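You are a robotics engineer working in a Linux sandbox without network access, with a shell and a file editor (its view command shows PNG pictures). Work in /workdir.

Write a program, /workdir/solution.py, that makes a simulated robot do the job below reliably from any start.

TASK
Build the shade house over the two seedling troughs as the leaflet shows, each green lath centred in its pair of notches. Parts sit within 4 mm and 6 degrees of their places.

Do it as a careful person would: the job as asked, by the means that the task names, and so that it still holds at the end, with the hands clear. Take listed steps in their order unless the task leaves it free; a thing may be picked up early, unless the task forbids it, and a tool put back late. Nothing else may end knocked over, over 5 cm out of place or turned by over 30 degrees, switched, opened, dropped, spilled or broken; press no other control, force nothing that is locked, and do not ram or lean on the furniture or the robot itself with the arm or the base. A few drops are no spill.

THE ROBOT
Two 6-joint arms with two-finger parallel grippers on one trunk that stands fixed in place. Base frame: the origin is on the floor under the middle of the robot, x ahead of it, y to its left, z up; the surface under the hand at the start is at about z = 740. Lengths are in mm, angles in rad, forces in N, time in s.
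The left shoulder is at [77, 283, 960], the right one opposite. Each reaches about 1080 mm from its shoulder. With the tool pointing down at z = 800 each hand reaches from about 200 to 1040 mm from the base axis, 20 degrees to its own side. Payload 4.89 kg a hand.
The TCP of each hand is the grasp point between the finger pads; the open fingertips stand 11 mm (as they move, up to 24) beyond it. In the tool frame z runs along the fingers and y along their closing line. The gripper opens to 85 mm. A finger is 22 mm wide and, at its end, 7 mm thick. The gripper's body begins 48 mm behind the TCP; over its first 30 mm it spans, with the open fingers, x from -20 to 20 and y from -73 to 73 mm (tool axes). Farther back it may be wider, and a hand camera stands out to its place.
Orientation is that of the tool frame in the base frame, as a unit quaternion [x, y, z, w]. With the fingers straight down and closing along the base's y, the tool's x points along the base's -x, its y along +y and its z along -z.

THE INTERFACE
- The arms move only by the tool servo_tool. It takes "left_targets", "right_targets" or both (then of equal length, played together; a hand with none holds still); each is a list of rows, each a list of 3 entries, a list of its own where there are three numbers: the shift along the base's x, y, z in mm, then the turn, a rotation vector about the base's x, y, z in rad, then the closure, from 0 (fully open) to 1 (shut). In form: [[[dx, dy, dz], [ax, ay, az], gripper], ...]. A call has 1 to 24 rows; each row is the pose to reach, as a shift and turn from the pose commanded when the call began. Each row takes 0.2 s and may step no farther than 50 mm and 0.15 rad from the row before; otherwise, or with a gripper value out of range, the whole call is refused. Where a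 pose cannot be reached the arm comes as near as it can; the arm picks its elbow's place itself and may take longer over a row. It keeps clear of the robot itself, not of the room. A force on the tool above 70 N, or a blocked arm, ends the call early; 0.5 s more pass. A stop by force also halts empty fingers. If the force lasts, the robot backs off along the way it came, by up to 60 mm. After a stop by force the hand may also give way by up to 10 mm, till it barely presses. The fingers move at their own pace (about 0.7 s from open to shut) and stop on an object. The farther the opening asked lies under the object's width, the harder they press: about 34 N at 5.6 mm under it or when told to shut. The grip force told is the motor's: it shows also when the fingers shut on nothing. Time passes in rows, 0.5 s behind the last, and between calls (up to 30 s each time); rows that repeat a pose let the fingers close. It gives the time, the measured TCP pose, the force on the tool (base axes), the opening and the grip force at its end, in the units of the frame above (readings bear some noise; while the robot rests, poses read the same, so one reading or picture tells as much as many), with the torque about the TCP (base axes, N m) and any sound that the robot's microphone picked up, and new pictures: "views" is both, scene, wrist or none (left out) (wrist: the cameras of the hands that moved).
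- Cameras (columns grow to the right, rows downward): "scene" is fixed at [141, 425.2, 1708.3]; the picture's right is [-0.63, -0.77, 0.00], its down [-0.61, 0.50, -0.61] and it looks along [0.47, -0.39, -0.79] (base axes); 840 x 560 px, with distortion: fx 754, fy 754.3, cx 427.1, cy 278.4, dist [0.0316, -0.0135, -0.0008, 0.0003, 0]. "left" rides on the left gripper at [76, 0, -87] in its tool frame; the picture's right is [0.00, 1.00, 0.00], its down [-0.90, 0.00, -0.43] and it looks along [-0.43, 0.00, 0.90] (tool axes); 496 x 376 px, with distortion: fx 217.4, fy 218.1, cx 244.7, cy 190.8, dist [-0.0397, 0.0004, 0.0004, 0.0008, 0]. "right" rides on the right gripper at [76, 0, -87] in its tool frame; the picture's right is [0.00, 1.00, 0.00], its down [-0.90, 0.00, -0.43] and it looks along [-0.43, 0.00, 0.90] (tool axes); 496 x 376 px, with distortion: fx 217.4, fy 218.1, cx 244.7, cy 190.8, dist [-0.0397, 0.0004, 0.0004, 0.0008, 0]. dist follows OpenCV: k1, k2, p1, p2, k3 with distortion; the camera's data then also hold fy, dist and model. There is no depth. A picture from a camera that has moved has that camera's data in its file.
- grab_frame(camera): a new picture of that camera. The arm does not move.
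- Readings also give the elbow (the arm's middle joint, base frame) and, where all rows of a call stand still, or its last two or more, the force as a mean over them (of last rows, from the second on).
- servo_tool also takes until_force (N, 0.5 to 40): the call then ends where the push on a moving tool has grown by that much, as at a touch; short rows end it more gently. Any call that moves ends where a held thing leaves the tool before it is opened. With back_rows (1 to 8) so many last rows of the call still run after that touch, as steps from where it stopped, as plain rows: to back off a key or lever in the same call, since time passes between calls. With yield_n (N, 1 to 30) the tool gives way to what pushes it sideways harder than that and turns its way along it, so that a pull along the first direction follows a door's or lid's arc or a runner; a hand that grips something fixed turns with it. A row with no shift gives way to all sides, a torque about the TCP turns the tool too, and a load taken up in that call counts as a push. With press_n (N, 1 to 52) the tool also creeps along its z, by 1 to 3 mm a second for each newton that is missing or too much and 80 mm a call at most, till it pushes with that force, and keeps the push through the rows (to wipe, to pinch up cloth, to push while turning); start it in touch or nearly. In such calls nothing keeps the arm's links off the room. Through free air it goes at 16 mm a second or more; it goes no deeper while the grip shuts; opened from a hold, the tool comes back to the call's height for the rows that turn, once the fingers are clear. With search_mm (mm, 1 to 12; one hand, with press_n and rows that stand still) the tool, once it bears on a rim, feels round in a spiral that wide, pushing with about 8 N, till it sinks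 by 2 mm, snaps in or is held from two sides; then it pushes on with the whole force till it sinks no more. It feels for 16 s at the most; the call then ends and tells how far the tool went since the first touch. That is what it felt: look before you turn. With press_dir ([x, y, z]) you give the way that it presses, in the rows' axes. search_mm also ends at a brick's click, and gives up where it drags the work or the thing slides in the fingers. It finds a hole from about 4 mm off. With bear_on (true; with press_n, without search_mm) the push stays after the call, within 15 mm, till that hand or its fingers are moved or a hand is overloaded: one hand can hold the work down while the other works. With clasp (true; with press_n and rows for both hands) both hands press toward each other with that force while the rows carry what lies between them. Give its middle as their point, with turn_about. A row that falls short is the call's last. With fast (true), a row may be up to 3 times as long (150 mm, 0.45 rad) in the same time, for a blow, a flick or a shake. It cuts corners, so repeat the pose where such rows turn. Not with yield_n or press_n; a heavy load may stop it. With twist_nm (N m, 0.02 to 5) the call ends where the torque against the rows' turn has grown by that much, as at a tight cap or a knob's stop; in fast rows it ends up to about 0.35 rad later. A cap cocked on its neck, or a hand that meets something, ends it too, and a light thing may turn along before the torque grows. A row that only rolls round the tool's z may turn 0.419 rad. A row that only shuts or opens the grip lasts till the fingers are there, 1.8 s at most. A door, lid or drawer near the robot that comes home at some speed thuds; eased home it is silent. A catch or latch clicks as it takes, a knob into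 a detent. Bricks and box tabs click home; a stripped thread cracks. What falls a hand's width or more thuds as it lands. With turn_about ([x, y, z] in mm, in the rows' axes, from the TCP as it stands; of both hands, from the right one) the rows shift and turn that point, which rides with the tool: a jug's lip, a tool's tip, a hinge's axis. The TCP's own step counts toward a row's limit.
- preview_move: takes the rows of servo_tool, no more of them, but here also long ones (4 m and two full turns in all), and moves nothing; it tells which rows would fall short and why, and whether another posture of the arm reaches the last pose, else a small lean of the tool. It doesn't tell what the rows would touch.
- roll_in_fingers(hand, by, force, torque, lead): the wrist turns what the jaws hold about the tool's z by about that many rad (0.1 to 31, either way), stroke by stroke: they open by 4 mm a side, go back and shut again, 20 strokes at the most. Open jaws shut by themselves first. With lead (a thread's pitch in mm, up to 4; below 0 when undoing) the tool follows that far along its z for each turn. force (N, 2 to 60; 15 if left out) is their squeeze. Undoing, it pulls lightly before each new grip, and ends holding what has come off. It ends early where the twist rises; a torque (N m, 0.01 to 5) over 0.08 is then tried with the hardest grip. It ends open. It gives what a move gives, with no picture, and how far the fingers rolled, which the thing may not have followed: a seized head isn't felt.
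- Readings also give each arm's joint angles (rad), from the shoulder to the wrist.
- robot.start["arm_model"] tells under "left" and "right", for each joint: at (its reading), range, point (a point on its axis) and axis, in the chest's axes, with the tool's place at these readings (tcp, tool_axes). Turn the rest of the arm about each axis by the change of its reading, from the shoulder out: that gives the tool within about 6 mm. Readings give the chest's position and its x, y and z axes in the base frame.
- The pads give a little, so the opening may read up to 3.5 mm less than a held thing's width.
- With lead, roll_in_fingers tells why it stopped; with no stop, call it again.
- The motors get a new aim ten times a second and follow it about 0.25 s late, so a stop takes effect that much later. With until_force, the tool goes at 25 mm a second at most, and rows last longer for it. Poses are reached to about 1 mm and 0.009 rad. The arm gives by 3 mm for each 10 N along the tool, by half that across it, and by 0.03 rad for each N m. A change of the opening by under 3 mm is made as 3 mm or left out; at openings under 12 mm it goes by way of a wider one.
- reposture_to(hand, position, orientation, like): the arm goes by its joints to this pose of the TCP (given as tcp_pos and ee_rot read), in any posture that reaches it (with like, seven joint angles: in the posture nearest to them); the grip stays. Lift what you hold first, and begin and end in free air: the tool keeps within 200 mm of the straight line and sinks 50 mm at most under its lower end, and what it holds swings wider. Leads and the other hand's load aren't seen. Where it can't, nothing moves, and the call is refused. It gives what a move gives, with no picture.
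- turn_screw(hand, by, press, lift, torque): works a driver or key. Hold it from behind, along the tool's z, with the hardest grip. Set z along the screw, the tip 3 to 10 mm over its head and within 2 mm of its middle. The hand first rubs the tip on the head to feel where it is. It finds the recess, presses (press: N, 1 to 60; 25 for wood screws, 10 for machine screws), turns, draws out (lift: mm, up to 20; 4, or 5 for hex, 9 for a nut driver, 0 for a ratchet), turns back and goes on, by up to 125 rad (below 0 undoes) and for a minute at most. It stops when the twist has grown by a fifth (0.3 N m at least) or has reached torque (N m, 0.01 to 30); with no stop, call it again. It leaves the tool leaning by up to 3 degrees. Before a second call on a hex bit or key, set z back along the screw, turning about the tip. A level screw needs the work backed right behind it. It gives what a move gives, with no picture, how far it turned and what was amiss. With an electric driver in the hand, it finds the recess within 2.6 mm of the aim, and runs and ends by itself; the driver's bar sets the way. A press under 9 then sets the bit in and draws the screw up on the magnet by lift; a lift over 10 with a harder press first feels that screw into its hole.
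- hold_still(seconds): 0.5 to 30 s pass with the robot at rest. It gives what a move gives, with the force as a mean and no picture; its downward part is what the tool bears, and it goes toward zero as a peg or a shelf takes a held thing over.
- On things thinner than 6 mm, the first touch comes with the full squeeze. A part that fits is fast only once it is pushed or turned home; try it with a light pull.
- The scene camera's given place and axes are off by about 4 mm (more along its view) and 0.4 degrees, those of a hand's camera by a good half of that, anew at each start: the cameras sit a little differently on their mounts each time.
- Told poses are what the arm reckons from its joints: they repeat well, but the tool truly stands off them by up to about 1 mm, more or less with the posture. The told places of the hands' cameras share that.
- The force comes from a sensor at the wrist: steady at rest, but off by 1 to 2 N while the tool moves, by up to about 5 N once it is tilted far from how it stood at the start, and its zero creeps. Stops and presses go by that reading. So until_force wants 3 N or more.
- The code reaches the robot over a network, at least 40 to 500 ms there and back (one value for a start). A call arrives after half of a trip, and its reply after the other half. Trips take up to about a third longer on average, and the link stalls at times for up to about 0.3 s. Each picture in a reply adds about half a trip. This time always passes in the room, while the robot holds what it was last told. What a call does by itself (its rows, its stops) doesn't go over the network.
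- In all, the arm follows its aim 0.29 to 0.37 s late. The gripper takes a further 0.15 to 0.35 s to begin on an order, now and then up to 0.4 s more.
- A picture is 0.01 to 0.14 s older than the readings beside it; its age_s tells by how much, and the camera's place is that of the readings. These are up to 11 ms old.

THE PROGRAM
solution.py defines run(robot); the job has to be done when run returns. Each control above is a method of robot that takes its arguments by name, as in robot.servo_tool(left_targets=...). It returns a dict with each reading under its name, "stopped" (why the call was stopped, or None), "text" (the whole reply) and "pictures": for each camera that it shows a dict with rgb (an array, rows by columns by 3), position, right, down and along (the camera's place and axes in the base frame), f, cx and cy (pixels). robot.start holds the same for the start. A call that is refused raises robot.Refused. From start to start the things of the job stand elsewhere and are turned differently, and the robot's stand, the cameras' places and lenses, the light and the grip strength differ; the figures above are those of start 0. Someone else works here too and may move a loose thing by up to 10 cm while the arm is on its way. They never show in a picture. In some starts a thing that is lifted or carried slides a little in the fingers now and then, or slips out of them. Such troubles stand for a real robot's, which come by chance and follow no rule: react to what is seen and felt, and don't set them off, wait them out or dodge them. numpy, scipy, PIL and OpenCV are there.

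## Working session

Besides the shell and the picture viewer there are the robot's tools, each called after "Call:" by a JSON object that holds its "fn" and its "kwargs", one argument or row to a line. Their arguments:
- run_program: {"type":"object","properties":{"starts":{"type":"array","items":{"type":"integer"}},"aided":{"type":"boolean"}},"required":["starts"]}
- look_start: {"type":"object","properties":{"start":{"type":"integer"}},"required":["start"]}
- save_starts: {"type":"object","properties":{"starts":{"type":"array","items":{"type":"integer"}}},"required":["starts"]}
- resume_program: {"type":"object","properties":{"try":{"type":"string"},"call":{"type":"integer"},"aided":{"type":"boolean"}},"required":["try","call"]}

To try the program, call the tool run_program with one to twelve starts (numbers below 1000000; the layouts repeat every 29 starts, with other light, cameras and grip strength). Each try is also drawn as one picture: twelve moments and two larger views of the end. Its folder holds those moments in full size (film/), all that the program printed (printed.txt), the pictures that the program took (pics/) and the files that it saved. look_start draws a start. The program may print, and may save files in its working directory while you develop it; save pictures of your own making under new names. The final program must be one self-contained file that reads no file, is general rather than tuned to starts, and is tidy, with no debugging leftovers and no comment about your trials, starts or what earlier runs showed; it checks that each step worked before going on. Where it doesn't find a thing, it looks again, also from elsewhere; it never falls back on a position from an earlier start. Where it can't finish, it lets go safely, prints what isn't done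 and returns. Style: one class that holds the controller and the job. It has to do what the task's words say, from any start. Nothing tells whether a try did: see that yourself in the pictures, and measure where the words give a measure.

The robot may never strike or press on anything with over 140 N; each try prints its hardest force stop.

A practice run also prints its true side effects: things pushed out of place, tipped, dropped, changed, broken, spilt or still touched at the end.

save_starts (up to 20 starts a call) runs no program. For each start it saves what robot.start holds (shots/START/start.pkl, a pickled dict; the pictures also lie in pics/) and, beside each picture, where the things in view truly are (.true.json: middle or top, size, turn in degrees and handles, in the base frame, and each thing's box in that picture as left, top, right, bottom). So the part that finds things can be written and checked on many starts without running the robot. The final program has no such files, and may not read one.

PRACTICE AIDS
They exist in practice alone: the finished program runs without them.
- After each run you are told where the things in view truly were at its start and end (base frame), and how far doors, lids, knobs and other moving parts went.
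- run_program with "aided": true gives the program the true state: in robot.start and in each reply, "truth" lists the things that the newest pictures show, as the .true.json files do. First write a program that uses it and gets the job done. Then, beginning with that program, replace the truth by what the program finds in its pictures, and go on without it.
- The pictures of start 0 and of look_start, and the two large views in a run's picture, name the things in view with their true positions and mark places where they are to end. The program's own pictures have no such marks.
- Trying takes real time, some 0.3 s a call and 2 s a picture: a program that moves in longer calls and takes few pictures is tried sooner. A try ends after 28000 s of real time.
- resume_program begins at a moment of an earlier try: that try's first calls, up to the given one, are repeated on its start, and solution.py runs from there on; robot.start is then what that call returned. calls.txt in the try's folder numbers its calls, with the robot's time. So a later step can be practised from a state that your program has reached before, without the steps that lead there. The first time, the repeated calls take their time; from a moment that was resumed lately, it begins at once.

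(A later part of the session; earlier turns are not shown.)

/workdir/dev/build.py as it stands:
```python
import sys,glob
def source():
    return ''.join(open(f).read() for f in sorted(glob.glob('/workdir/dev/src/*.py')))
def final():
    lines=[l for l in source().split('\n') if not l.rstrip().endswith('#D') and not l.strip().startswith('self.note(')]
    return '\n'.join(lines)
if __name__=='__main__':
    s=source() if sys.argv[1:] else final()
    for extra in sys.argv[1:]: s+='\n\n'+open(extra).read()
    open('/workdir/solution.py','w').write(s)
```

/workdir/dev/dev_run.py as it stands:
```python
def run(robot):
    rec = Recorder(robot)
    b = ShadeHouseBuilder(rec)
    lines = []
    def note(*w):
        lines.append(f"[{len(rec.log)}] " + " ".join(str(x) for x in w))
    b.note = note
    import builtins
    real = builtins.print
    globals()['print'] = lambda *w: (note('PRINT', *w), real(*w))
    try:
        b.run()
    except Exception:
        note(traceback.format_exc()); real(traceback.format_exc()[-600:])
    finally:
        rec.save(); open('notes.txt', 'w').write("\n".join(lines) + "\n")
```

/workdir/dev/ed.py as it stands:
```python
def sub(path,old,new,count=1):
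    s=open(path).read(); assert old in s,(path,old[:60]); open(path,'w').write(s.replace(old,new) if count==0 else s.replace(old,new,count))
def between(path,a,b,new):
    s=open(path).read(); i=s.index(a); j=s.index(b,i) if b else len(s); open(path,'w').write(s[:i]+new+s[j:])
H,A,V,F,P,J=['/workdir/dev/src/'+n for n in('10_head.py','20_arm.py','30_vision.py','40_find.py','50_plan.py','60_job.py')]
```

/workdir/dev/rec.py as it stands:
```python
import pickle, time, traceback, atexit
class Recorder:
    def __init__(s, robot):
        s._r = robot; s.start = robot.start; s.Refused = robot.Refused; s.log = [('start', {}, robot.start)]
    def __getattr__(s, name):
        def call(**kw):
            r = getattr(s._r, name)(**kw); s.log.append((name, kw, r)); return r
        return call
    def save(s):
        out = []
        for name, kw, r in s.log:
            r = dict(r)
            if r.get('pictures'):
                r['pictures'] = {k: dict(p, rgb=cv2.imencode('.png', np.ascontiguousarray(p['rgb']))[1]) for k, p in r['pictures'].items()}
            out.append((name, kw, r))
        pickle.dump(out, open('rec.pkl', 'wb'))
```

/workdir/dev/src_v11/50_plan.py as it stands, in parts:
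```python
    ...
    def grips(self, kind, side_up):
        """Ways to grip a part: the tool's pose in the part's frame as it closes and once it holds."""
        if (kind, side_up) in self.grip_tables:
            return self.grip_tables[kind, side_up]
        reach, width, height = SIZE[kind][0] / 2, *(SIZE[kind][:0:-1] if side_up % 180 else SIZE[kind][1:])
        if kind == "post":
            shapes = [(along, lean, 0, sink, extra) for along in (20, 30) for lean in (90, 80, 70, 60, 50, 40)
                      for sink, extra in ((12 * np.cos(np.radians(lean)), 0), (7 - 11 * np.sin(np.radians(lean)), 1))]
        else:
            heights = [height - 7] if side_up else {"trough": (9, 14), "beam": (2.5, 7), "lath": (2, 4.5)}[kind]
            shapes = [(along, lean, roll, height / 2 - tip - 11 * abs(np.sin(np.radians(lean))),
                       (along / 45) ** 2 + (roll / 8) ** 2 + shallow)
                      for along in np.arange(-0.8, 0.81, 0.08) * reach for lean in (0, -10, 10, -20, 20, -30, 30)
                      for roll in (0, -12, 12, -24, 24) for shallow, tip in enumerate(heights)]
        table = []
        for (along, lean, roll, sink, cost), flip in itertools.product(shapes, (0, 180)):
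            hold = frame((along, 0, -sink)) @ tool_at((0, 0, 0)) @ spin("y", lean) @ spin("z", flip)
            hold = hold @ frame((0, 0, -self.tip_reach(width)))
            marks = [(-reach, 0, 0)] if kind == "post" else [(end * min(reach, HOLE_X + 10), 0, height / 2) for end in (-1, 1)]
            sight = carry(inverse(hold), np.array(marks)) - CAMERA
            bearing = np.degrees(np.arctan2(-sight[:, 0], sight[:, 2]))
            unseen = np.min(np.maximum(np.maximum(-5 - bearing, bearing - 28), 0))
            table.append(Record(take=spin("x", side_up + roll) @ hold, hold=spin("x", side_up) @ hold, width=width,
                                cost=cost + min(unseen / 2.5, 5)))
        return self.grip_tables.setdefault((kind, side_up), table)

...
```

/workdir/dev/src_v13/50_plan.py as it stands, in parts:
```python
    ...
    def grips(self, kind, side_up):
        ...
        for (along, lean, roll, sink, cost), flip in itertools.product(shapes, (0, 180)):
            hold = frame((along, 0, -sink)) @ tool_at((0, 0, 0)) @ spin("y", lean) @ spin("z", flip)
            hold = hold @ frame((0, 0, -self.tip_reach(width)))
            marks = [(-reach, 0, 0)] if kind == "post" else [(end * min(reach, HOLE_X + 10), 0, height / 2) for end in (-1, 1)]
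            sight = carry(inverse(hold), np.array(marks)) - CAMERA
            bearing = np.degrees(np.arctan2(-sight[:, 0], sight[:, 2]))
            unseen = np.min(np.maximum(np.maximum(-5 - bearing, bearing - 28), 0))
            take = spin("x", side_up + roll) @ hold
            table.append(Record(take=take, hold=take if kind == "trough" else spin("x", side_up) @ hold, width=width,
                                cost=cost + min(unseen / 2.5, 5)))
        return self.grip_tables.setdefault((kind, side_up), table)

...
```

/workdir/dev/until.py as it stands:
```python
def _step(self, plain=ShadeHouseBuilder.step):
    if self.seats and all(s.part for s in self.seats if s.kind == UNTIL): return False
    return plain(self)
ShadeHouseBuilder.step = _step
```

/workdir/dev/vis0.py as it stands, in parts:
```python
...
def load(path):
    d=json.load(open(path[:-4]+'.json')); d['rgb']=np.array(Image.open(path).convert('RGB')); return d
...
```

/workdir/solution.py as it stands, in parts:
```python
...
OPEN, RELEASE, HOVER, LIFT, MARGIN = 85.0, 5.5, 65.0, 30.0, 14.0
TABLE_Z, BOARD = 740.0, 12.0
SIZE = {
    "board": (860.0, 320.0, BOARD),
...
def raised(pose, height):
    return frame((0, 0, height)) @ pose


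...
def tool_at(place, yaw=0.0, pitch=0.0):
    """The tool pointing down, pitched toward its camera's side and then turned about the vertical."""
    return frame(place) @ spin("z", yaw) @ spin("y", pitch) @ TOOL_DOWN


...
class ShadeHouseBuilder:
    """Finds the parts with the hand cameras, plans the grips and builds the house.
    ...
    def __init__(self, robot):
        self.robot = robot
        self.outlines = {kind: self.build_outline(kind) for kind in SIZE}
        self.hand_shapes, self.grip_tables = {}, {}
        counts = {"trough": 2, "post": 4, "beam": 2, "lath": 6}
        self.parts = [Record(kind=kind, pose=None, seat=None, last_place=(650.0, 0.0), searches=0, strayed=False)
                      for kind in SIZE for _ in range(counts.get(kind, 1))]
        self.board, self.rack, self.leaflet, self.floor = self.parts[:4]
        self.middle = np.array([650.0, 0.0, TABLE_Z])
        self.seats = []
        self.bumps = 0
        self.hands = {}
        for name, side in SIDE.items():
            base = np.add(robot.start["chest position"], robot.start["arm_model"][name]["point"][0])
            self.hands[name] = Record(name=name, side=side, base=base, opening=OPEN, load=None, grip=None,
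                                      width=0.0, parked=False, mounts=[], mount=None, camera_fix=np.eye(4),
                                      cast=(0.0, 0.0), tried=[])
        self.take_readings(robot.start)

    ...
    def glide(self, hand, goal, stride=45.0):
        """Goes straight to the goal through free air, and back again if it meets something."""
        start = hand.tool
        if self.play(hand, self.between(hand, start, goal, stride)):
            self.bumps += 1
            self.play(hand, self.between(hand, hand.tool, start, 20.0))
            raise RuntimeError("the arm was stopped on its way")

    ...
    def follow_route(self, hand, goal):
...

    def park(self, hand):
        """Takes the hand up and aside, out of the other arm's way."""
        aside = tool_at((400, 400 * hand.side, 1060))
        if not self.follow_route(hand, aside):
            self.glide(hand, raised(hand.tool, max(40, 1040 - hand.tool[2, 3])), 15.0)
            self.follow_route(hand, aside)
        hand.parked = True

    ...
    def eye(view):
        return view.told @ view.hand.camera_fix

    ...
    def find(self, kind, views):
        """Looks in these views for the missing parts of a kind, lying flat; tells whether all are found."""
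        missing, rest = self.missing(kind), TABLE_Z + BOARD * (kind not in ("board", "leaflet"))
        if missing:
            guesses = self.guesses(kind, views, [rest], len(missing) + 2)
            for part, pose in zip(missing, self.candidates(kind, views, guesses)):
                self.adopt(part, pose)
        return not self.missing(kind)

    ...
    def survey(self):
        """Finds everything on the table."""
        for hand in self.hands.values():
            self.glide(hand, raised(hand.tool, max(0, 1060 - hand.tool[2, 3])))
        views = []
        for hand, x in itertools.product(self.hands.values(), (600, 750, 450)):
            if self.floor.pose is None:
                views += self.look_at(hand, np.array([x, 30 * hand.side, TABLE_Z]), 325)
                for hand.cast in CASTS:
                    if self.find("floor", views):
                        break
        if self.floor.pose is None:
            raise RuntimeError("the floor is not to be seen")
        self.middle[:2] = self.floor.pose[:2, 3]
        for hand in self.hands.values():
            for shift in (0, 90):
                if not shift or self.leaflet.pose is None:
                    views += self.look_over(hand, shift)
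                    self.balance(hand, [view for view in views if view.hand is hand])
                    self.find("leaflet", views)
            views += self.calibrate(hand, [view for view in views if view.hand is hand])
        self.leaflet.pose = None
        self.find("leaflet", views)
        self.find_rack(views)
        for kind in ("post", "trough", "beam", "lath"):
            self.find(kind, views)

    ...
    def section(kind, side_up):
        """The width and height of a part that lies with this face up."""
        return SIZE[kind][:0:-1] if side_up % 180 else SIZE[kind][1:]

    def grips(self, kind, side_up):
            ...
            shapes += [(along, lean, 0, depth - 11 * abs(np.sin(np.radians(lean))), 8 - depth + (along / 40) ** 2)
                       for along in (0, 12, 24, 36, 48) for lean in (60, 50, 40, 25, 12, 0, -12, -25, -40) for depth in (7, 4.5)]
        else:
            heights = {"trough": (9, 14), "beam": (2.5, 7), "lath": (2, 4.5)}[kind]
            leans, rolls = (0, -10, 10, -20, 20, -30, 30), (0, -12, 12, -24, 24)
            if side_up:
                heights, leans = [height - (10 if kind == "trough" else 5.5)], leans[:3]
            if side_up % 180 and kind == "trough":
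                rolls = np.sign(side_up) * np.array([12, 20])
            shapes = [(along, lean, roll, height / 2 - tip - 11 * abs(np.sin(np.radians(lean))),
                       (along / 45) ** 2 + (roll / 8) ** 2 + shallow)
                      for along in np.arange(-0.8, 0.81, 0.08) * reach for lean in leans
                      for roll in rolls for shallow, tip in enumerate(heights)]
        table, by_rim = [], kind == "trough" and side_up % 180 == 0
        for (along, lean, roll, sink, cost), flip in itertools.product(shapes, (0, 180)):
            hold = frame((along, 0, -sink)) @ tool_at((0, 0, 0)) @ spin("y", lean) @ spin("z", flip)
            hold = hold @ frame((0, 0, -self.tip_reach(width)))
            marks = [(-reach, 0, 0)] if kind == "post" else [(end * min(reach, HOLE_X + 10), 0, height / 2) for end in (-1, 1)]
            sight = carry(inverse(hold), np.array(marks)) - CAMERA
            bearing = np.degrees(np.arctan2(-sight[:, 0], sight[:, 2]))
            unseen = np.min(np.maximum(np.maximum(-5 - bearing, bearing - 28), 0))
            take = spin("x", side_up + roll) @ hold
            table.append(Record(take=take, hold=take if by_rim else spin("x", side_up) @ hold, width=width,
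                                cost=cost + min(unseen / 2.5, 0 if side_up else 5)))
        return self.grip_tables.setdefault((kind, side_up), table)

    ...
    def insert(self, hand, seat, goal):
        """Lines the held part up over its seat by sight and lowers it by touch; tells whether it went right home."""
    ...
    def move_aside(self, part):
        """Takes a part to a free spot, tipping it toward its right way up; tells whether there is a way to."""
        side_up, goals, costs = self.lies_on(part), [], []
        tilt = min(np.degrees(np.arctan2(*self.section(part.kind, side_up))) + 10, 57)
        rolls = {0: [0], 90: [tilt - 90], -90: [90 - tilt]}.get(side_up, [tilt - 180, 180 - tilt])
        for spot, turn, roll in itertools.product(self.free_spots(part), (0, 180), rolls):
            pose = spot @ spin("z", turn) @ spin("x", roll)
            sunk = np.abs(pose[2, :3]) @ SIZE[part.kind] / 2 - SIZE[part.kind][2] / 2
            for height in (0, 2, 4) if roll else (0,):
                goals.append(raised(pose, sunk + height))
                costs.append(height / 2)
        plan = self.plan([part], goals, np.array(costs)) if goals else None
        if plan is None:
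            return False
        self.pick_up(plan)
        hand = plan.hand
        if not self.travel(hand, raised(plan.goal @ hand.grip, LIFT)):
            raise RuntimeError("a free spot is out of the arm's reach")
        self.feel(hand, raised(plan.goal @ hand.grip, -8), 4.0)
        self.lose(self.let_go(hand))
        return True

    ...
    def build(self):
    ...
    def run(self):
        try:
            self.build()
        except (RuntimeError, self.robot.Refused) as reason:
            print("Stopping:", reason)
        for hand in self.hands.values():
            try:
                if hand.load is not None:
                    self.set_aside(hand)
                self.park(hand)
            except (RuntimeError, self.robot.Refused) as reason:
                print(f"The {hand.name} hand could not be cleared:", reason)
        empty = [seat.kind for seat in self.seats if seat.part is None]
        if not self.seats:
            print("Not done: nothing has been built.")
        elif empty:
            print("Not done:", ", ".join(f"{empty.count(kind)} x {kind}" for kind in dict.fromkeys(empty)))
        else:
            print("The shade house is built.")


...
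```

View /workdir/runs/019_start202/film.png

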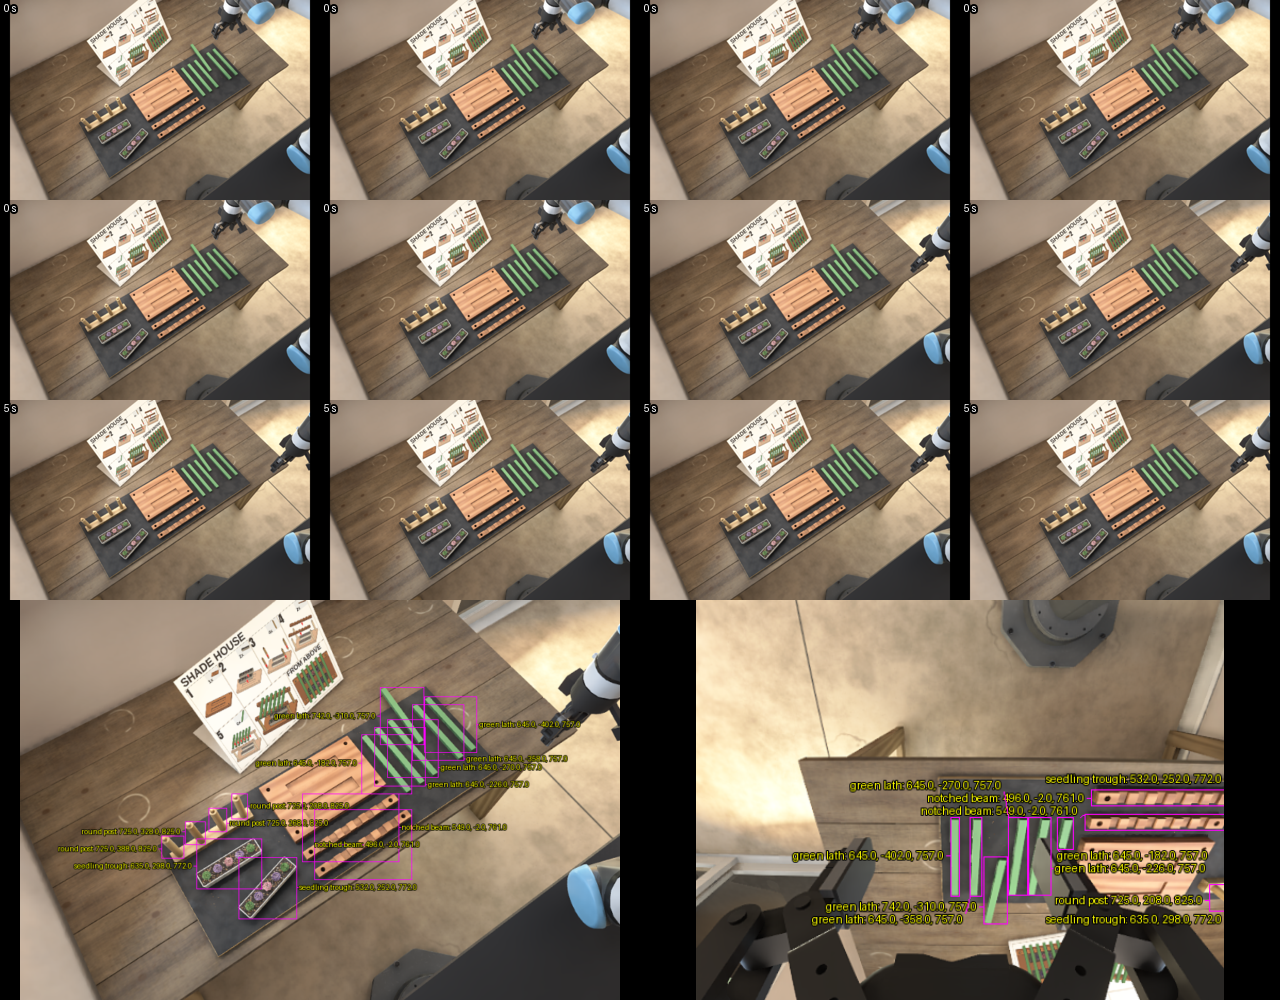

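```bash
cd /workdir; cat > /tmp/t.py <<'EOF'
import pickle, glob, numpy as np
rows=[]
for f in sorted(glob.glob('shots/*/start.pkl'),key=lambda f:int(f.split('/')[1])):
    st=pickle.load(open(f,'rb'))
    print(f.split('/')[1],st['left_tcp_pos'],st['left_ee_rot'],st['right_tcp_pos'],st['right_ee_rot'],st['chest position'])
EOF
python /tmp/t.py
```

```text
0 [604.3, 351.9, 1068.4] [-0.001, 1.0, 0.0, 0.0] [650.2, -320.3, 1067.6] [-0.001, 1.0, 0.0, 0.0] [0.0, 0.0, 960.1]
1 [607.1, 202.1, 1076.5] [0.0, 1.0, 0.0, 0.0] [628.7, -307.7, 1096.6] [0.0, 1.0, 0.0, 0.0] [0.0, -0.2, 959.9]
2 [569.7, 387.6, 1011.7] [0.0, 1.0, 0.0, 0.0] [614.4, -152.8, 1093.1] [0.0, 1.0, 0.0, 0.0] [-0.1, -0.0, 960.0]
3 [698.8, 290.8, 1028.8] [0.0, 1.0, 0.0, 0.0] [537.4, -159.6, 1094.4] [0.0, 1.0, 0.0, 0.001] [-0.2, 0.1, 960.2]
4 [677.4, 404.7, 1044.7] [0.0, 1.0, 0.0, 0.0] [528.7, -186.3, 998.2] [0.0, 1.0, 0.0, -0.001] [-0.2, -0.0, 960.1]
5 [600.9, 260.6, 1028.4] [0.0, 1.0, 0.0, 0.0] [550.1, -108.9, 1019.2] [0.0, 1.0, 0.0, 0.0] [0.1, 0.0, 959.9]
6 [678.8, 347.7, 1049.6] [0.0, 1.0, 0.0, 0.0] [523.7, -198.2, 1057.0] [-0.001, 1.0, 0.0, 0.0] [0.0, 0.1, 960.1]
7 [554.5, 273.7, 1019.9] [0.0, 1.0, 0.0, 0.0] [569.5, -170.6, 1004.9] [0.0, 1.0, 0.0, 0.0] [-0.1, -0.1, 959.9]
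8 [608.3, 435.2, 1024.1] [0.0, 1.0, 0.0, 0.0] [554.8, -74.4, 1096.5] [0.0, 1.0, 0.0, 0.0] [-0.0, -0.1, 959.8]
9 [543.4, 268.5, 1060.6] [0.0, 1.0, 0.0, 0.001] [602.0, -131.1, 1097.2] [0.0, 1.0, 0.0, 0.0] [-0.1, 0.0, 959.9]
10 [650.3, 294.1, 1045.1] [0.0, 1.0, 0.0, 0.002] [578.6, -216.4, 1035.0] [0.0, 1.0, 0.0, 0.0] [0.0, -0.1, 960.1]
11 [657.2, 323.3, 1007.8] [0.0, 1.0, 0.0, -0.001] [607.3, -227.3, 1048.2] [0.0, 1.0, 0.0, 0.0] [0.0, -0.1, 960.0]
12 [643.5, 428.5, 1093.4] [0.0, 1.0, 0.0, 0.0] [676.9, -180.3, 1025.7] [0.0, 1.0, 0.0, 0.0] [0.1, 0.0, 959.9]
13 [653.5, 372.1, 1044.8] [0.0, 1.0, 0.0, 0.0] [618.6, -150.9, 1009.6] [0.0, 1.0, 0.0, 0.0] [0.1, 0.0, 959.8]
14 [662.9, 334.9, 1102.2] [0.0, 1.0, 0.0, 0.0] [696.5, -292.1, 995.5] [0.001, 1.0, 0.0, 0.0] [-0.1, -0.1, 960.1]
15 [524.2, 199.6, 1043.9] [0.0, 1.0, 0.0, 0.0] [694.6, -340.1, 1046.8] [0.0, 1.0, 0.0, 0.0] [0.1, -0.0, 960.0]
16 [709.2, 281.5, 994.9] [0.0, 1.0, 0.0, 0.0] [692.5, -283.4, 1010.6] [0.0, 1.0, 0.0, 0.001] [-0.1, 0.1, 960.0]
17 [548.8, 265.2, 1016.2] [-0.001, 1.0, 0.0, 0.0] [667.6, -358.7, 1016.5] [0.0, 1.0, -0.002, 0.001] [-0.1, 0.1, 960.0]
18 [585.1, 271.3, 1087.4] [-0.001, 1.0, 0.0, 0.0] [691.4, -366.3, 998.8] [-0.001, 1.0, -0.002, 0.001] [0.1, -0.0, 960.1]
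19 [629.6, 366.9, 1096.4] [-0.001, 1.0, 0.0, 0.0] [587.5, -155.0, 1071.6] [0.0, 1.0, 0.0, 0.0] [-0.1, 0.1, 960.0]
20 [635.4, 171.0, 1038.6] [0.0, 1.0, -0.001, 0.0] [524.7, -292.1, 1080.2] [-0.001, 1.0, 0.0, 0.001] [-0.0, -0.2, 960.1]
21 [539.8, 312.1, 1011.0] [0.0, 1.0, 0.0, 0.0] [555.1, -79.6, 1020.8] [0.0, 1.0, -0.001, 0.0] [0.2, 0.0, 960.0]
22 [647.6, 222.4, 1002.7] [0.0, 1.0, 0.0, 0.0] [701.3, -379.4, 1033.8] [0.001, 1.0, 0.0, 0.001] [-0.1, -0.0, 960.0]
23 [546.1, 237.0, 1050.6] [0.0, 1.0, 0.0, 0.0] [589.6, -292.8, 1063.5] [0.0, 1.0, 0.0, 0.0] [0.0, -0.0, 959.8]
24 [651.3, 320.2, 1028.7] [0.0, 1.0, 0.0, -0.001] [542.6, -140.6, 1022.2] [0.0, 1.0, 0.0, 0.0] [0.1, -0.0, 959.8]
25 [617.1, 327.8, 1033.3] [0.0, 1.0, 0.001, 0.0] [578.7, -265.9, 1068.6] [-0.001, 1.0, -0.001, -0.001] [-0.0, 0.1, 960.0]
26 [627.4, 244.7, 1088.0] [0.0, 1.0, 0.001, 0.0] [668.6, -320.6, 1017.2] [-0.001, 1.0, 0.0, 0.0] [-0.1, 0.1, 959.9]
27 [673.4, 214.6, 995.1] [0.0, 1.0, 0.0, 0.0] [537.5, -251.7, 1067.1] [0.0, 1.0, 0.0, 0.0] [0.0, -0.0, 959.9]
28 [638.1, 293.6, 1068.8] [-0.001, 1.0, 0.0, 0.001] [572.6, -178.4, 996.8] [0.0, 1.0, 0.0, 0.0] [-0.1, 0.1, 960.0]
29 [663.3, 358.4, 1031.4] [0.0, 1.0, 0.0, 0.0] [663.0, -245.8, 1021.1] [-0.001, 1.0, 0.0, -0.001] [0.1, -0.1, 960.2]
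30 [307.7, 506.4, 1010.7] [0.0, 1.0, 0.0, 0.0] [667.7, -273.5, 1046.3] [0.0, 1.0, 0.0, 0.0] [-0.0, 0.0, 960.0]
31 [512.8, 226.1, 1102.4] [0.0, 1.0, 0.0, 0.0] [533.0, -173.6, 1072.1] [0.0, 1.0, 0.0, -0.001] [-0.0, -0.1, 960.1]
202 [394.4, 613.8, 1025.0] [-0.001, 1.0, 0.0, 0.0] [682.2, -354.0, 1001.2] [-0.001, 1.0, -0.002, 0.001] [0.0, -0.1, 959.9]
```

Call:
{"fn": "save_starts", "kwargs": {
  "starts": [1001,1002,1003,1004,1005,1006,1007,1008,1009,1010,1011,1012,1013,1014,1015,1016,1017,1018,1019,1020]
}}

```text
shots/1001: start.pkl, pics/000_scene.true.json, pics/000_right.true.json, pics/000_left.true.json
shots/1002: start.pkl, pics/000_scene.true.json, pics/000_right.true.json, pics/000_left.true.json
shots/1003: start.pkl, pics/000_scene.true.json, pics/000_right.true.json, pics/000_left.true.json
shots/1004: start.pkl, pics/000_scene.true.json, pics/000_right.true.json, pics/000_left.true.json
shots/1005: start.pkl, pics/000_scene.true.json, pics/000_right.true.json, pics/000_left.true.json
shots/1006: start.pkl, pics/000_scene.true.json, pics/000_right.true.json, pics/000_left.true.json
shots/1007: start.pkl, pics/000_scene.true.json, pics/000_right.true.json, pics/000_left.true.json
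shots/1008: start.pkl, pics/000_scene.true.json, pics/000_right.true.json, pics/000_left.true.json
shots/1009: start.pkl, pics/000_scene.true.json, pics/000_right.true.json, pics/000_left.true.json
shots/1010: start.pkl, pics/000_scene.true.json, pics/000_right.true.json, pics/000_left.true.json
shots/1011: start.pkl, pics/000_scene.true.json, pics/000_right.true.json, pics/000_left.true.json
shots/1012: start.pkl, pics/000_scene.true.json, pics/000_right.true.json, pics/000_left.true.json
shots/1013: start.pkl, pics/000_scene.true.json, pics/000_right.true.json, pics/000_left.true.json
shots/1014: start.pkl, pics/000_scene.true.json, pics/000_right.true.json, pics/000_left.true.json
shots/1015: start.pkl, pics/000_scene.true.json, pics/000_right.true.json, pics/000_left.true.json
shots/1016: start.pkl, pics/000_scene.true.json, pics/000_right.true.json, pics/000_left.true.json
shots/1017: start.pkl, pics/000_scene.true.json, pics/000_right.true.json, pics/000_left.true.json
shots/1018: start.pkl, pics/000_scene.true.json, pics/000_right.true.json, pics/000_left.true.json
shots/1019: start.pkl, pics/000_scene.true.json, pics/000_right.true.json, pics/000_left.true.json
shots/1020: start.pkl, pics/000_scene.true.json, pics/000_right.true.json, pics/000_left.true.json
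```

```bash
cd /workdir; cat > /tmp/t.py <<'EOF'
import pickle, glob, numpy as np
for f in sorted(glob.glob('shots/*/start.pkl'),key=lambda f:int(f.split('/')[1])):
    n=int(f.split('/')[1])
    if n<1000 and n not in (30,202): continue
    st=pickle.load(open(f,'rb'))
    print(n,n%29,st['left_tcp_pos'],st['left_ee_rot'],st['right_tcp_pos'],st['right_ee_rot'], np.round(st['left_joint angles'],1))
EOF
python /tmp/t.py; cat dev/sim2.py | head -60
```

```text
30 1 [307.7, 506.4, 1010.7] [0.0, 1.0, 0.0, 0.0] [667.7, -273.5, 1046.3] [0.0, 1.0, 0.0, 0.0] [-0.9 -0.7  0.   2.3  1.7  1.6 -0.9]
202 28 [394.4, 613.8, 1025.0] [-0.001, 1.0, 0.0, 0.0] [682.2, -354.0, 1001.2] [-0.001, 1.0, -0.002, 0.001] [-0.9 -0.3  0.   2.1  1.8  1.6 -0.9]
1001 15 [532.4, 174.3, 1093.0] [0.0, 1.0, 0.0, 0.0] [520.0, -209.2, 1087.6] [0.0, 1.0, 0.0, 0.0] [0.2 0.1 0.  1.6 1.7 1.6 0.2]
1002 16 [592.4, 208.8, 1023.4] [0.0, 1.0, 0.0, 0.001] [544.3, -248.1, 1055.1] [0.0, 1.0, 0.0, 0.002] [0.1 0.2 0.  1.7 1.9 1.6 0.1]
1003 17 [569.8, 268.9, 995.9] [0.0, 1.0, 0.0, -0.001] [534.4, -268.4, 1008.0] [0.0, 1.0, 0.0, 0.0] [0.  0.1 0.  1.8 1.9 1.6 0. ]
1004 18 [547.1, 229.5, 1044.1] [0.0, 1.0, 0.0, 0.0] [527.1, -192.3, 1086.7] [0.001, 1.0, 0.0, 0.0] [0.1 0.1 0.  1.8 1.8 1.6 0.1]
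1005 19 [642.2, 332.1, 1037.9] [0.0, 1.0, 0.0, 0.0] [589.9, -139.4, 1096.0] [0.0, 1.0, 0.0, 0.0] [-0.1  0.2  0.   1.6  1.8  1.6 -0.1]
1006 20 [700.8, 262.8, 1007.6] [0.0, 1.0, 0.001, 0.001] [647.4, -369.9, 1098.6] [-0.001, 1.0, -0.001, 0.001] [0.  0.4 0.  1.4 1.8 1.6 0. ]
1007 21 [564.4, 346.4, 1013.8] [-0.001, 1.0, 0.0, 0.001] [544.9, -130.9, 1027.9] [0.0, 1.0, 0.0, 0.0] [-0.1  0.1  0.   1.9  1.9  1.6 -0.1]
1008 22 [621.0, 271.7, 1065.5] [-0.001, 1.0, 0.0, 0.0] [668.5, -294.5, 1037.4] [-0.001, 1.0, 0.0, 0.0] [0.  0.2 0.  1.6 1.8 1.6 0. ]
1009 23 [660.4, 306.1, 1015.0] [0.0, 1.0, 0.0, 0.0] [519.0, -211.3, 1035.9] [0.0, 1.0, 0.0, 0.0] [-0.   0.3  0.   1.6  1.9  1.6 -0. ]
1010 24 [608.3, 411.7, 999.0] [0.0, 1.0, 0.0, 0.0] [530.5, -183.1, 1039.6] [0.001, 1.0, 0.001, 0.001] [-0.2  0.2  0.   1.8  1.9  1.6 -0.2]
1011 25 [602.8, 232.2, 1023.4] [0.0, 1.0, 0.0, 0.0] [511.6, -230.0, 1090.1] [0.0, 1.0, 0.001, 0.001] [0.1 0.2 0.  1.7 1.9 1.6 0.1]
1012 26 [659.8, 254.6, 1060.2] [-0.001, 1.0, 0.0, 0.001] [665.0, -330.7, 1019.9] [-0.001, 1.0, 0.0, 0.001] [0.1 0.3 0.  1.4 1.7 1.6 0.1]
1013 27 [565.4, 218.1, 1089.1] [-0.001, 1.0, 0.0, -0.001] [531.3, -179.7, 1041.6] [0.0, 1.0, 0.0, 0.0] [0.1 0.1 0.  1.6 1.7 1.6 0.1]
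1014 28 [707.8, 293.3, 1021.3] [0.0, 1.0, 0.0, 0.0] [604.4, -198.8, 1054.1] [-0.001, 1.0, 0.001, 0.0] [-0.   0.4  0.   1.4  1.8  1.6 -0. ]
1015 0 [676.1, 263.4, 1028.9] [0.0, 1.0, 0.0, 0.0] [553.2, -230.4, 1021.9] [0.0, 1.0, 0.0, 0.0] [0.  0.3 0.  1.5 1.8 1.6 0. ]
1016 1 [638.9, 196.1, 1065.7] [0.0, 1.0, 0.0, 0.0] [596.3, -301.0, 1038.1] [-0.001, 1.0, 0.001, 0.002] [0.2 0.3 0.  1.4 1.7 1.6 0.2]
1017 2 [609.5, 418.9, 1008.4] [0.0, 1.0, 0.0, 0.0] [541.7, -144.7, 1024.0] [0.0, 1.0, 0.0, 0.001] [-0.2  0.1  0.   1.8  1.9  1.6 -0.2]
1018 3 [607.8, 261.5, 1044.5] [0.0, 1.0, -0.001, 0.0] [526.5, -192.0, 1026.4] [0.0, 1.0, -0.001, -0.001] [0.  0.2 0.  1.6 1.8 1.6 0. ]
1019 4 [606.5, 392.0, 1020.8] [-0.001, 1.0, 0.0, 0.0] [544.4, -133.3, 1087.2] [0.0, 1.0, 0.001, 0.001] [-0.2  0.1  0.   1.7  1.9  1.6 -0.2]
1020 5 [507.9, 237.4, 1095.8] [0.0, 1.0, 0.0, 0.0] [638.8, -166.7, 1034.3] [-0.001, 1.0, 0.0, 0.001] [ 0.1 -0.1  0.   1.7  1.7  1.6  0.1]
"""Planner dry run on random lying posts that have rolled up against something."""
from sim import *
rng=np.random.default_rng(int(sys.argv[1]))
for trial in range(int(sys.argv[2])):
    n=int(rng.integers(29)); b=world(n); k=int(rng.integers(4))
    def seat_it(p,s): p.pose=b.seat_pose(s); p.seat=s; s.part=p
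    for p,s in zip(b.things('trough'),b.seats[:2]): seat_it(p,s)
    posts=b.things('post')
    for p,s in zip(posts[:k],b.seats[2:6]): seat_it(p,s)
    p=posts[k]; p.pose=None
    while True:
        c=b.middle+(rng.uniform(-190,190),rng.uniform(100,420),0); P=frame(c)@spin('z',rng.uniform(0,180))
        on=abs(carry(inverse(b.board.pose),c)[1])<160; P=raised(P,9+12*on)
        oth=[t for t in b.things() if t is not b.board or not on]
        room=lambda P:b.clearance(b.swept(b.part_spheres('post'),[raised(P,1)]),oth)
        if room(P)<0.5: continue
        d=rng.choice([-1,1])
        for _ in range(60):
            Q=P@frame((0,2*d,0))
            if room(Q)<0.5 or (on and abs(carry(inverse(b.board.pose),Q[:3,3])[1])>160): break
            P=Q
        break
    p.pose=P; t0=time.time(); got=[]
    def stop(plan): got.append(plan); raise Stuck()
    b.pick_up=stop; how='none'
    try:
        how='direct'; any(b.build_in([p],s) for s in b.seats[2:6] if s.part is None)
        how='aside'; b.move_aside(p); how='NONE'
    except Stuck: pass
    tl=lambda T: int(round(np.degrees(np.arccos(np.clip(-T[2,2],-1,1)))))
    print(n,k,(P[:3,3]-b.middle).round(),int(np.degrees(np.arctan2(P[1,0],P[0,0]))),how,[(round(float(g.cost),1),g.hand.name,tl(P@g.turn@g.grip.take),tl(g.goal@g.grip.hold)) for g in got],f"{time.time()-t0:.0f}s",flush=True)
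```

```bash
cd /workdir; cat > /tmp/e.py <<'EOF'
import sys; sys.path.insert(0,'/workdir/dev')
from ed import *
sub(H,'''            self.hands[name] = Record(name=name, side=side, base=base, opening=OPEN, load=None, grip=None,
                                      width=0.0, parked=False, mounts=[], mount=None, camera_fix=np.eye(4),
                                      cast=(0.0, 0.0), tried=[])
''','''            self.hands[name] = Record(name=name, side=side, base=base, rest=tool_at((400, 400 * side, CRUISE)),
                                      parked=False, opening=OPEN, load=None, grip=None, width=0.0, tried=[],
                                      mounts=[], mount=None, camera_fix=np.eye(4), cast=(0.0, 0.0))
''')
sub(H,'''TABLE_Z, BOARD = 740.0, 12.0
''','''TABLE_Z, BOARD, CRUISE = 740.0, 12.0, 1060.0
''')
between(A,'    def park(self, hand):',None,'''    def park(self, hand, blind=False):
        """Takes the hand out of the other arm's way: round the known things, or else up and over everything."""
        if blind or not self.follow_route(hand, hand.rest):
            self.glide(hand, raised(hand.tool, max(0, CRUISE - hand.tool[2, 3])), 20.0)
            if blind or not self.follow_route(hand, hand.rest):
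                self.glide(hand, hand.rest)
        hand.parked = True

''')
sub(F,'''            self.glide(hand, raised(hand.tool, max(0, 1060 - hand.tool[2, 3])))
''','''            self.park(hand, blind=True)
''')
sub(F,'''        if missing:
            guesses''','''        if missing and views:
            guesses''')
sub(J,'''        try:
            self.build()
        except (RuntimeError, self.robot.Refused) as reason:
''','''        try:
            self.build()
        except Exception as reason:
            self.note(__import__("traceback").format_exc())
''')
sub(P,'''rolls = np.sign(side_up) * np.array([12, 20])''','''rolls = [12 * np.sign(side_up)]''')
sub(J,'''        tilt = min(np.degrees(np.arctan2(*self.section(part.kind, side_up))) + 10, 57)
''','''        tilt = min(np.degrees(np.arctan2(*self.section(part.kind, side_up))) + (22 if part.kind == "trough" else 10), 58)
''')
EOF
python /tmp/e.py; cat > /tmp/u.py <<'EOF'
UNTIL = "trough"
_count = [0]
def _step2(self, plain=ShadeHouseBuilder.step):
    _count[0] += 1
    return _count[0] < 14 and plain(self)
ShadeHouseBuilder.step = _step2
EOF
python dev/build.py dev/rec.py dev/until.py /tmp/u.py dev/dev_run.py; python -m py_compile solution.py; tail -30 runs/018*/notes.txt | cut -c1-160
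```

```text
[1605]   judge trough False 0.15 8 0.7 [670.2 573.9 810.6]
[1605]   judge trough False 0.59 13 0.8 [579.1 477.3 881.4]
[1605]   judge trough False 0.39 23 0.75 [659.9 479.2 880.3]
[1605]   judge trough False 0.4 25 0.74 [665.1 478.6 881.9]
[1605]   judge trough False 0.12 6 0.68 [661.8 536.  840.8]
[1605]   judge trough False 0.14 7 0.7 [664.9 535.9 840.4]
[1605]   judge trough False 0.17 9 0.69 [663.5 537.1 841.5]
[1605]   judge trough False 0.25 25 0.73 [787.3 609.2 769.9]
[1605]   judge trough False 0.27 26 0.73 [789.3 607.6 769.2]
[1605]   judge trough False 0.24 23 0.73 [780.6 612.7 770.3]
[1605]   judge trough False 0.12 5 0.73 [676.3 505.9 879.9]
[1605]   judge trough False 0.12 4 0.73 [678.9 506.3 880.7]
[1605]   judge trough False 0.15 5 0.72 [680.1 506.7 881.8]
[1605]   judge trough False 0.07 1 0.73 [778.4 562.2 880.1]
[1605]   judge trough False 0.11 3 0.72 [780.4 560.5 879.4]
[1605]   judge trough False 0.07 3 0.72 [780.1 560.2 878.5]
[1605]   judge trough False 0.3 22 0.76 [691.1 520.6 845.4]
[1605]   judge trough False 0.32 22 0.76 [689.8 520.5 845.3]
[1605]   judge trough False 0.21 14 0.76 [688.4 520.9 845.1]
[1605]   judge trough True 0.1 28 0.0 [641.1 -52.4 779.7]
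[1605]   judge trough False 0.33 95 0.0 [643.5 -56.6 757.9]
[1617]   judge trough False 0.99 202 1.0 [597.2 130.2 768.2]
[1617]   judge trough False 0.8 164 1.0 [599.  124.3 768.5]
[1617]   judge trough False 0.87 179 1.0 [596.7 127.5 769.4]
[1617]   judge trough False 0.12 35 0.42 [598.5 126.8 766.1]
[1617]   judge trough True 0.11 28 0.0 [639.6 -52.4 779.6]
[1617]   judge trough False 0.31 77 0.0 [644.1 -50.8 757.7]
[1617] found trough [597.2 130.2 768.2] [ 1.   -0.01 -0.02] [-0.   -1.    0.06]
[1617] PRINT Too many attempts have failed.
[1618] PRINT Not done: 1 x trough, 4 x post, 2 x beam, 6 x lath
```

Call:
{"fn": "resume_program", "kwargs": {
  "try": "015_start146",
  "call": 101,
  "aided": true
}}

```text
start 146: the program ran to its end; ended at 598 s after 147 calls; force stops 0; side effects: none; picture: runs/022_start146/film.png
truly, at the start (base frame, mm): seedling trough middle [558.0, 310.0, 772.0], turned -96.0 degrees; seedling trough middle [644.0, 256.0, 772.0], turned 73.0 degrees; round post middle [725.0, 338.0, 825.0], turned -90.0 degrees; round post middle [725.0, 278.0, 825.0], turned -90.0 degrees; round post middle [725.0, 218.0, 825.0], turned -90.0 degrees; round post middle [725.0, 158.0, 825.0], turned -90.0 degrees; notched beam middle [549.0, -52.0, 761.0], turned -90.0 degrees; notched beam middle [496.0, -52.0, 761.0], turned -90.0 degrees; green lath middle [645.0, -232.0, 757.0], turned -90.0 degrees; green lath middle [511.0, -372.0, 757.0], turned -175.0 degrees; green lath middle [645.0, -320.0, 757.0], turned -90.0 degrees; green lath middle [645.0, -364.0, 757.0], turned -90.0 degrees; green lath middle [645.0, -408.0, 757.0], turned -90.0 degrees; green lath middle [645.0, -452.0, 757.0], turned -90.0 degrees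; black potting board middle [625.0, -52.0, 755.0], turned -90.0 degrees; shade house floor middle [680.0, -52.0, 762.0], turned -90.0 degrees
truly, at the end (base frame, mm): seedling trough middle [642.0, -52.0, 786.0], turned -90.0 degrees; seedling trough middle [718.0, -52.0, 786.0], turned -90.0 degrees; round post middle [725.0, 338.0, 825.0], turned -90.0 degrees; round post middle [725.0, 278.0, 825.0], turned -90.0 degrees; round post middle [725.0, 218.0, 825.0], turned -90.0 degrees; round post middle [725.0, 158.0, 825.0], turned -90.0 degrees; notched beam middle [549.0, -52.0, 761.0], turned -90.0 degrees; notched beam middle [496.0, -52.0, 761.0], turned -90.0 degrees; green lath middle [645.0, -232.0, 757.0], turned -90.0 degrees; green lath middle [511.0, -372.0, 757.0], turned -175.0 degrees; green lath middle [645.0, -320.0, 757.0], turned -90.0 degrees; green lath middle [645.0, -364.0, 757.0], turned -90.0 degrees; green lath middle [645.0, -408.0, 757.0], turned -90.0 degrees; green lath middle [645.0, -452.0, 757.0], turned -90.0 degrees
Not done: 4 x post, 2 x beam, 6 x lath
```

```bash
cd /workdir; grep -v "judge\|cast" runs/022_start146/notes.txt | cut -c1-170 | tail -22; cat dev/story.py; cat dev/calls.py
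```

```text
[52] found trough [717.9 -52.3 780.3] [0. 1. 0.] [-0. -0.  1.]
[52]   misfit [-0.2 -0.1 -0.3 -0.2 -0.1 -0.3] 0.0
[52] found trough [580.7 201.9 769.6] [0.95 0.32 0.01] [-0.32  0.94  0.14]
[52] found beam [549.  -51.9 760.7] [ 0.  1. -0.] [0. 0. 1.]
[52] found beam [495.9 -52.  760.3] [0. 1. 0.] [ 0. -0.  1.]
[52] found lath [ 645.1 -408.2  756.8] [ 1. -0.  0.] [-0.  0.  1.]
[52] found lath [ 645.1 -232.5  756.4] [ 1. -0. -0.] [0. 0. 1.]
[52] found lath [ 644.9 -320.9  756.6] [ 1. -0.  0.] [-0.  0.  1.]
[52] found lath [ 644.8 -452.   756.9] [ 1. -0.  0.] [-0.  0.  1.]
[52] found lath [ 644.9 -364.4  756.5] [1. 0. 0.] [-0.  0.  1.]
[52] found lath [ 511.1 -372.6  755.5] [-0.09  1.    0.  ] [0.08 0.   1.  ]
[59] take trough left 14.4 [580.3 202.  769.7] [-0.3  0.1  0.1] 41.0
[93] found trough [565.4 191.5 769.4] [ 0.01  1.   -0.01] [ 0.99 -0.01  0.12]
[97] take trough left 14.1 [565.9 192.  769. ] [ 0.5  0.5 -0.4] 41.0
[130] found trough [544.7 156.7 765.4] [1. 0. 0.] [-0.  0.  1.]
[134] take trough left 0.3 [544.5 156.9 765.9] [-0.2  0.3  0.5] 51.0
[141]   grip 0.98 49 [-0.1  0.2  0.1] [ 0.  -0.  -0.1]
[141]   off [  0.1   0.8 -24.4] 0.4
[143]   felt 4.0 -0.8 [-0.1  0.6]
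[147]   put 0.99 75 [641.8 -52.1 780.1]
[147]   misfit [-0.1  0.1 -0.1  0.3  0.1  0. ] 0.2
[148] PRINT Not done: 4 x post, 2 x beam, 6 x lath
import sys,re
for run in sys.argv[1:]:
    out=[]
    for l in open(run+'/notes.txt'):
        m=re.match(r'\[(\d+)\]\s+(\w+)(.*)',l)
        if not m: out.append(l.strip()[:80]); continue
        n,w,rest=int(m[1]),m[2],m[3]; v=[float(x) for x in re.findall(r'-?\d+\.?\d*(?:e[-+]\d+)?',rest)]; t=rest.split()
        if w=='take': out.append(f"\n[{n}]T{t[0][:2]}{t[1][0].upper()}{t[2]}@{v[1]:.0f},{v[2]:.0f},{v[3]:.0f}")
        elif w=='found' and out: out.append(f"F{t[0][:2]}@{v[0]:.0f},{v[1]:.0f},{v[2]:.0f}"+(f"^{v[5]:.2f}" if .02<abs(v[5])<.999 else '')+(f"r{v[8]:.2f}" if v[8]<.99 and t[0]!='post' else ''))
        elif w=='DROP': out.append('DROP')
        elif w=='felt' and abs(v[0])>1.9: out.append(f"f{v[0]}")
        elif w=='grip' and (v[0]<.6 or max(map(abs,v[2:]))>3): out.append(f"g{v[0]}({v[2]:.0f},{v[4]:.0f},{v[6]:.0f}d)")
        elif w=='misfit' and max(map(abs,v[:-1]))>2: out.append(f"m{max(map(abs,v[:-1]))}/{v[-1]}")
        elif w=='put': out.append(f"p{v[0]}")
        elif w in('PRINT','STOP','push') and 'slipped' not in rest and 'left the tool' not in rest: out.append(f'<{n}'+rest.replace('Setback: ','')[:44]+'>')
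        elif w=='STOP': out.append('SLIP')
    lines=[l.strip() for l in ' '.join(out).split('\n') if l.strip()]
    print('==',run,'\n'+'\n'.join(l[:330] for l in lines if not re.fullmatch(r'\[\d+\]T\S+ p(0\.[6-9]\d?|1\.0)',l)))
from util import *
log=loadrec(sys.argv[1]); a=int(sys.argv[2]) if len(sys.argv)>2 else 0; z=int(sys.argv[3]) if len(sys.argv)>3 else 9999
for i,(n,k,r) in enumerate(log):
    if not a<=i<=z: continue
    if n=='grab_frame': print(i,'PIC',k['camera']); continue
    if n=='start': print(r['left_tcp_pos'],r['right_tcp_pos']); continue
    h='left' if 'left_targets' in k else 'right'; rows=k[h+'_targets']
    R=Rotation.from_quat(r[h+'_ee_rot']).as_matrix()
    print(i,r['time'],h[0],len(rows),np.round(rows[-1][0],1),'->',r[h+'_tcp_pos'],'z',R[:,2].round(2),'x',R[:2,0].round(1),'gap',r[h+'_finger_gap'],'F',r[h+'_wrist_force'],k.get('until_force',''),(r['stopped'] or '')[:int(sys.argv[4]) if len(sys.argv)>4 else 60])
```

```bash
cd /workdir; python dev/calls.py runs/022_start146 58 72 30 | cut -c1-200; echo; python dev/calls.py runs/022_start146 96 109 30 | cut -c1-200
```

```text
58 PIC left
59 399.1 l 5 [ -2.1   7.6 -18.8] -> [583.9, 191.4, 801.2] z [-0.13  0.33 -0.93] x [-0.9 -0.3] gap 40.7 F [-0.2, -0.9, 0.4] 6.0 
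60 401.1 l 3 [0. 0. 0.] -> [583.9, 191.4, 802.1] z [-0.13  0.33 -0.93] x [-0.9 -0.3] gap 32.0 F [-0.3, 0.1, 2.9]  
61 402.8 l 3 [ 0.  0. 30.] -> [584.6, 191.3, 831.3] z [-0.13  0.33 -0.94] x [-0.9 -0.3] gap 32.0 F [0.7, -0.2, -1.3]  
62 404.1 l 1 [ 0.  0. 15.] -> [584.4, 191.8, 846.5] z [-0.13  0.33 -0.94] x [-0.9 -0.3] gap 32.0 F [0.5, -0.6, -1.0]  
63 410.0 l 24 [-51.3   1.4  -8. ] -> [532.9, 193.3, 838.7] z [ 0.73  0.06 -0.68] x [-0.2  1. ] gap 32.0 F [0.9, 0.4, -1.5]  
64 412.0 l 5 [-10.5   0.2  -1.9] -> [522.2, 193.8, 836.0] z [ 0.85  0.   -0.52] x [-0.  1.] gap 32.0 F [1.0, 0.3, -1.6]  
65 413.3 l 1 [  0.2  -0.3 -14.2] -> [522.5, 193.2, 822.3] z [ 0.85  0.01 -0.52] x [-0.  1.] gap 32.0 F [0.8, 0.5, -1.5]  
66 417.1 l 16 [ -0.1   0.3 -38.5] -> [523.1, 193.2, 793.5] z [ 0.85  0.01 -0.52] x [-0.  1.] gap 32.0 F [0.8, 0.2, -1.7] 4.0 stopped in row 14 (left hand):
67 419.2 l 3 [0. 0. 0.] -> [523.0, 193.2, 793.6] z [ 0.85  0.01 -0.52] x [-0.  1.] gap 36.1 F [0.8, 0.4, -0.8]  
68 421.2 l 5 [-55.4  -0.5  34. ] -> [467.0, 192.6, 828.0] z [ 0.85  0.01 -0.52] x [-0.  1.] gap 36.1 F [1.8, 0.1, -0.7]  
69 427.1 l 24 [189.6   0.  192. ] -> [656.8, 193.0, 1019.7] z [-0. -0. -1.] x [-1.  0.] gap 36.1 F [-0.1, 0.2, -0.4]  
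70 428.4 l 1 [0. 0. 0.] -> [656.8, 192.9, 1019.8] z [-0. -0. -1.] x [-1.  0.] gap 36.1 F [-0.1, 0.5, -0.6]  
71 PIC left
72 431.4 l 3 [-85.1  84.8   0.4] -> [571.7, 277.7, 1019.8] z [-0.  0. -1.] x [-1. -0.] gap 85.1 F [0.5, 0.0, -0.5]  

96 PIC left
97 489.9 l 5 [  7.3   0.4 -18.9] -> [554.9, 192.2, 801.2] z [ 0.32 -0.01 -0.95] x [-0. -1.] gap 41.6 F [0.8, 0.3, 0.5] 6.0 
98 492.2 l 3 [0. 0. 0.] -> [555.2, 192.3, 801.5] z [ 0.32 -0.01 -0.95] x [-0. -1.] gap 32.0 F [0.2, 0.6, 2.7]  
99 493.8 l 3 [ 0.  0. 30.] -> [554.9, 192.6, 830.8] z [ 0.32 -0.01 -0.95] x [-0. -1.] gap 32.0 F [0.6, 0.5, -1.5]  
100 495.1 l 1 [ 0.  0. 15.] -> [554.8, 192.8, 845.5] z [ 0.32 -0.01 -0.95] x [-0. -1.] gap 32.0 F [0.6, 0.7, -1.4]  
101 501.0 l 24 [-10.5 -26.2  -9. ] -> [544.4, 166.3, 836.7] z [ 0.   -0.85 -0.53] x [-1. -0.] gap 32.0 F [-1.0, 1.7, -4.4]  
102 502.3 l 1 [ -0.1   0.3 -15.2] -> [544.6, 166.3, 821.2] z [ 0.   -0.85 -0.53] x [-1. -0.] gap 32.0 F [-1.2, 1.5, -4.2]  
103 506.2 l 16 [ -0.3   0.3 -37.7] -> [544.5, 166.8, 792.5] z [-0.   -0.85 -0.53] x [-1.  0.] gap 31.5 F [-0.5, 2.3, -2.6] 4.0 stopped in row 15 (left hand):
104 508.1 l 3 [0. 0. 0.] -> [544.4, 166.8, 792.5] z [-0.   -0.85 -0.53] x [-1.  0.] gap 36.1 F [-0.7, 1.7, -3.0]  
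105 510.2 l 5 [-0.4 55.1 34.5] -> [543.6, 221.7, 827.2] z [-0.   -0.85 -0.53] x [-1.  0.] gap 36.1 F [-0.8, 1.7, -3.9]  
106 513.3 l 10 [105.8 -83.6 192.8] -> [649.5, 138.2, 1020.2] z [-0.    0.01 -1.  ] x [-1. -0.] gap 36.1 F [0.2, 0.3, -0.4]  
107 514.6 l 1 [0. 0. 0.] -> [649.3, 138.0, 1020.1] z [-0.    0.01 -1.  ] x [-1. -0.] gap 36.1 F [0.4, 0.5, -0.3]  
108 PIC left
109 517.0 l 3 [-84.7  85.1  -0. ] -> [564.7, 223.8, 1019.2] z [ 0.   -0.01 -1.  ] x [-1. -0.] gap 85.1 F [0.6, 0.3, -0.1]  
```

```bash
cd /workdir; cat > /tmp/e.py <<'EOF'
import sys; sys.path.insert(0,'/workdir/dev')
from ed import *
sub(J,'''+ (22 if part.kind == "trough" else 10), 58)''','''+ 16, 57)''')
sub(P,'''        table, by_rim = [], kind == "trough" and side_up % 180 == 0
''','''        table = []
''')
sub(P,'''hold=take if by_rim else spin''','''hold=take if kind == "trough" else spin''')
EOF
python /tmp/e.py; python dev/build.py dev/rec.py dev/until.py /tmp/u.py dev/dev_run.py; python -m py_compile solution.py
```

```text
(no output)
```

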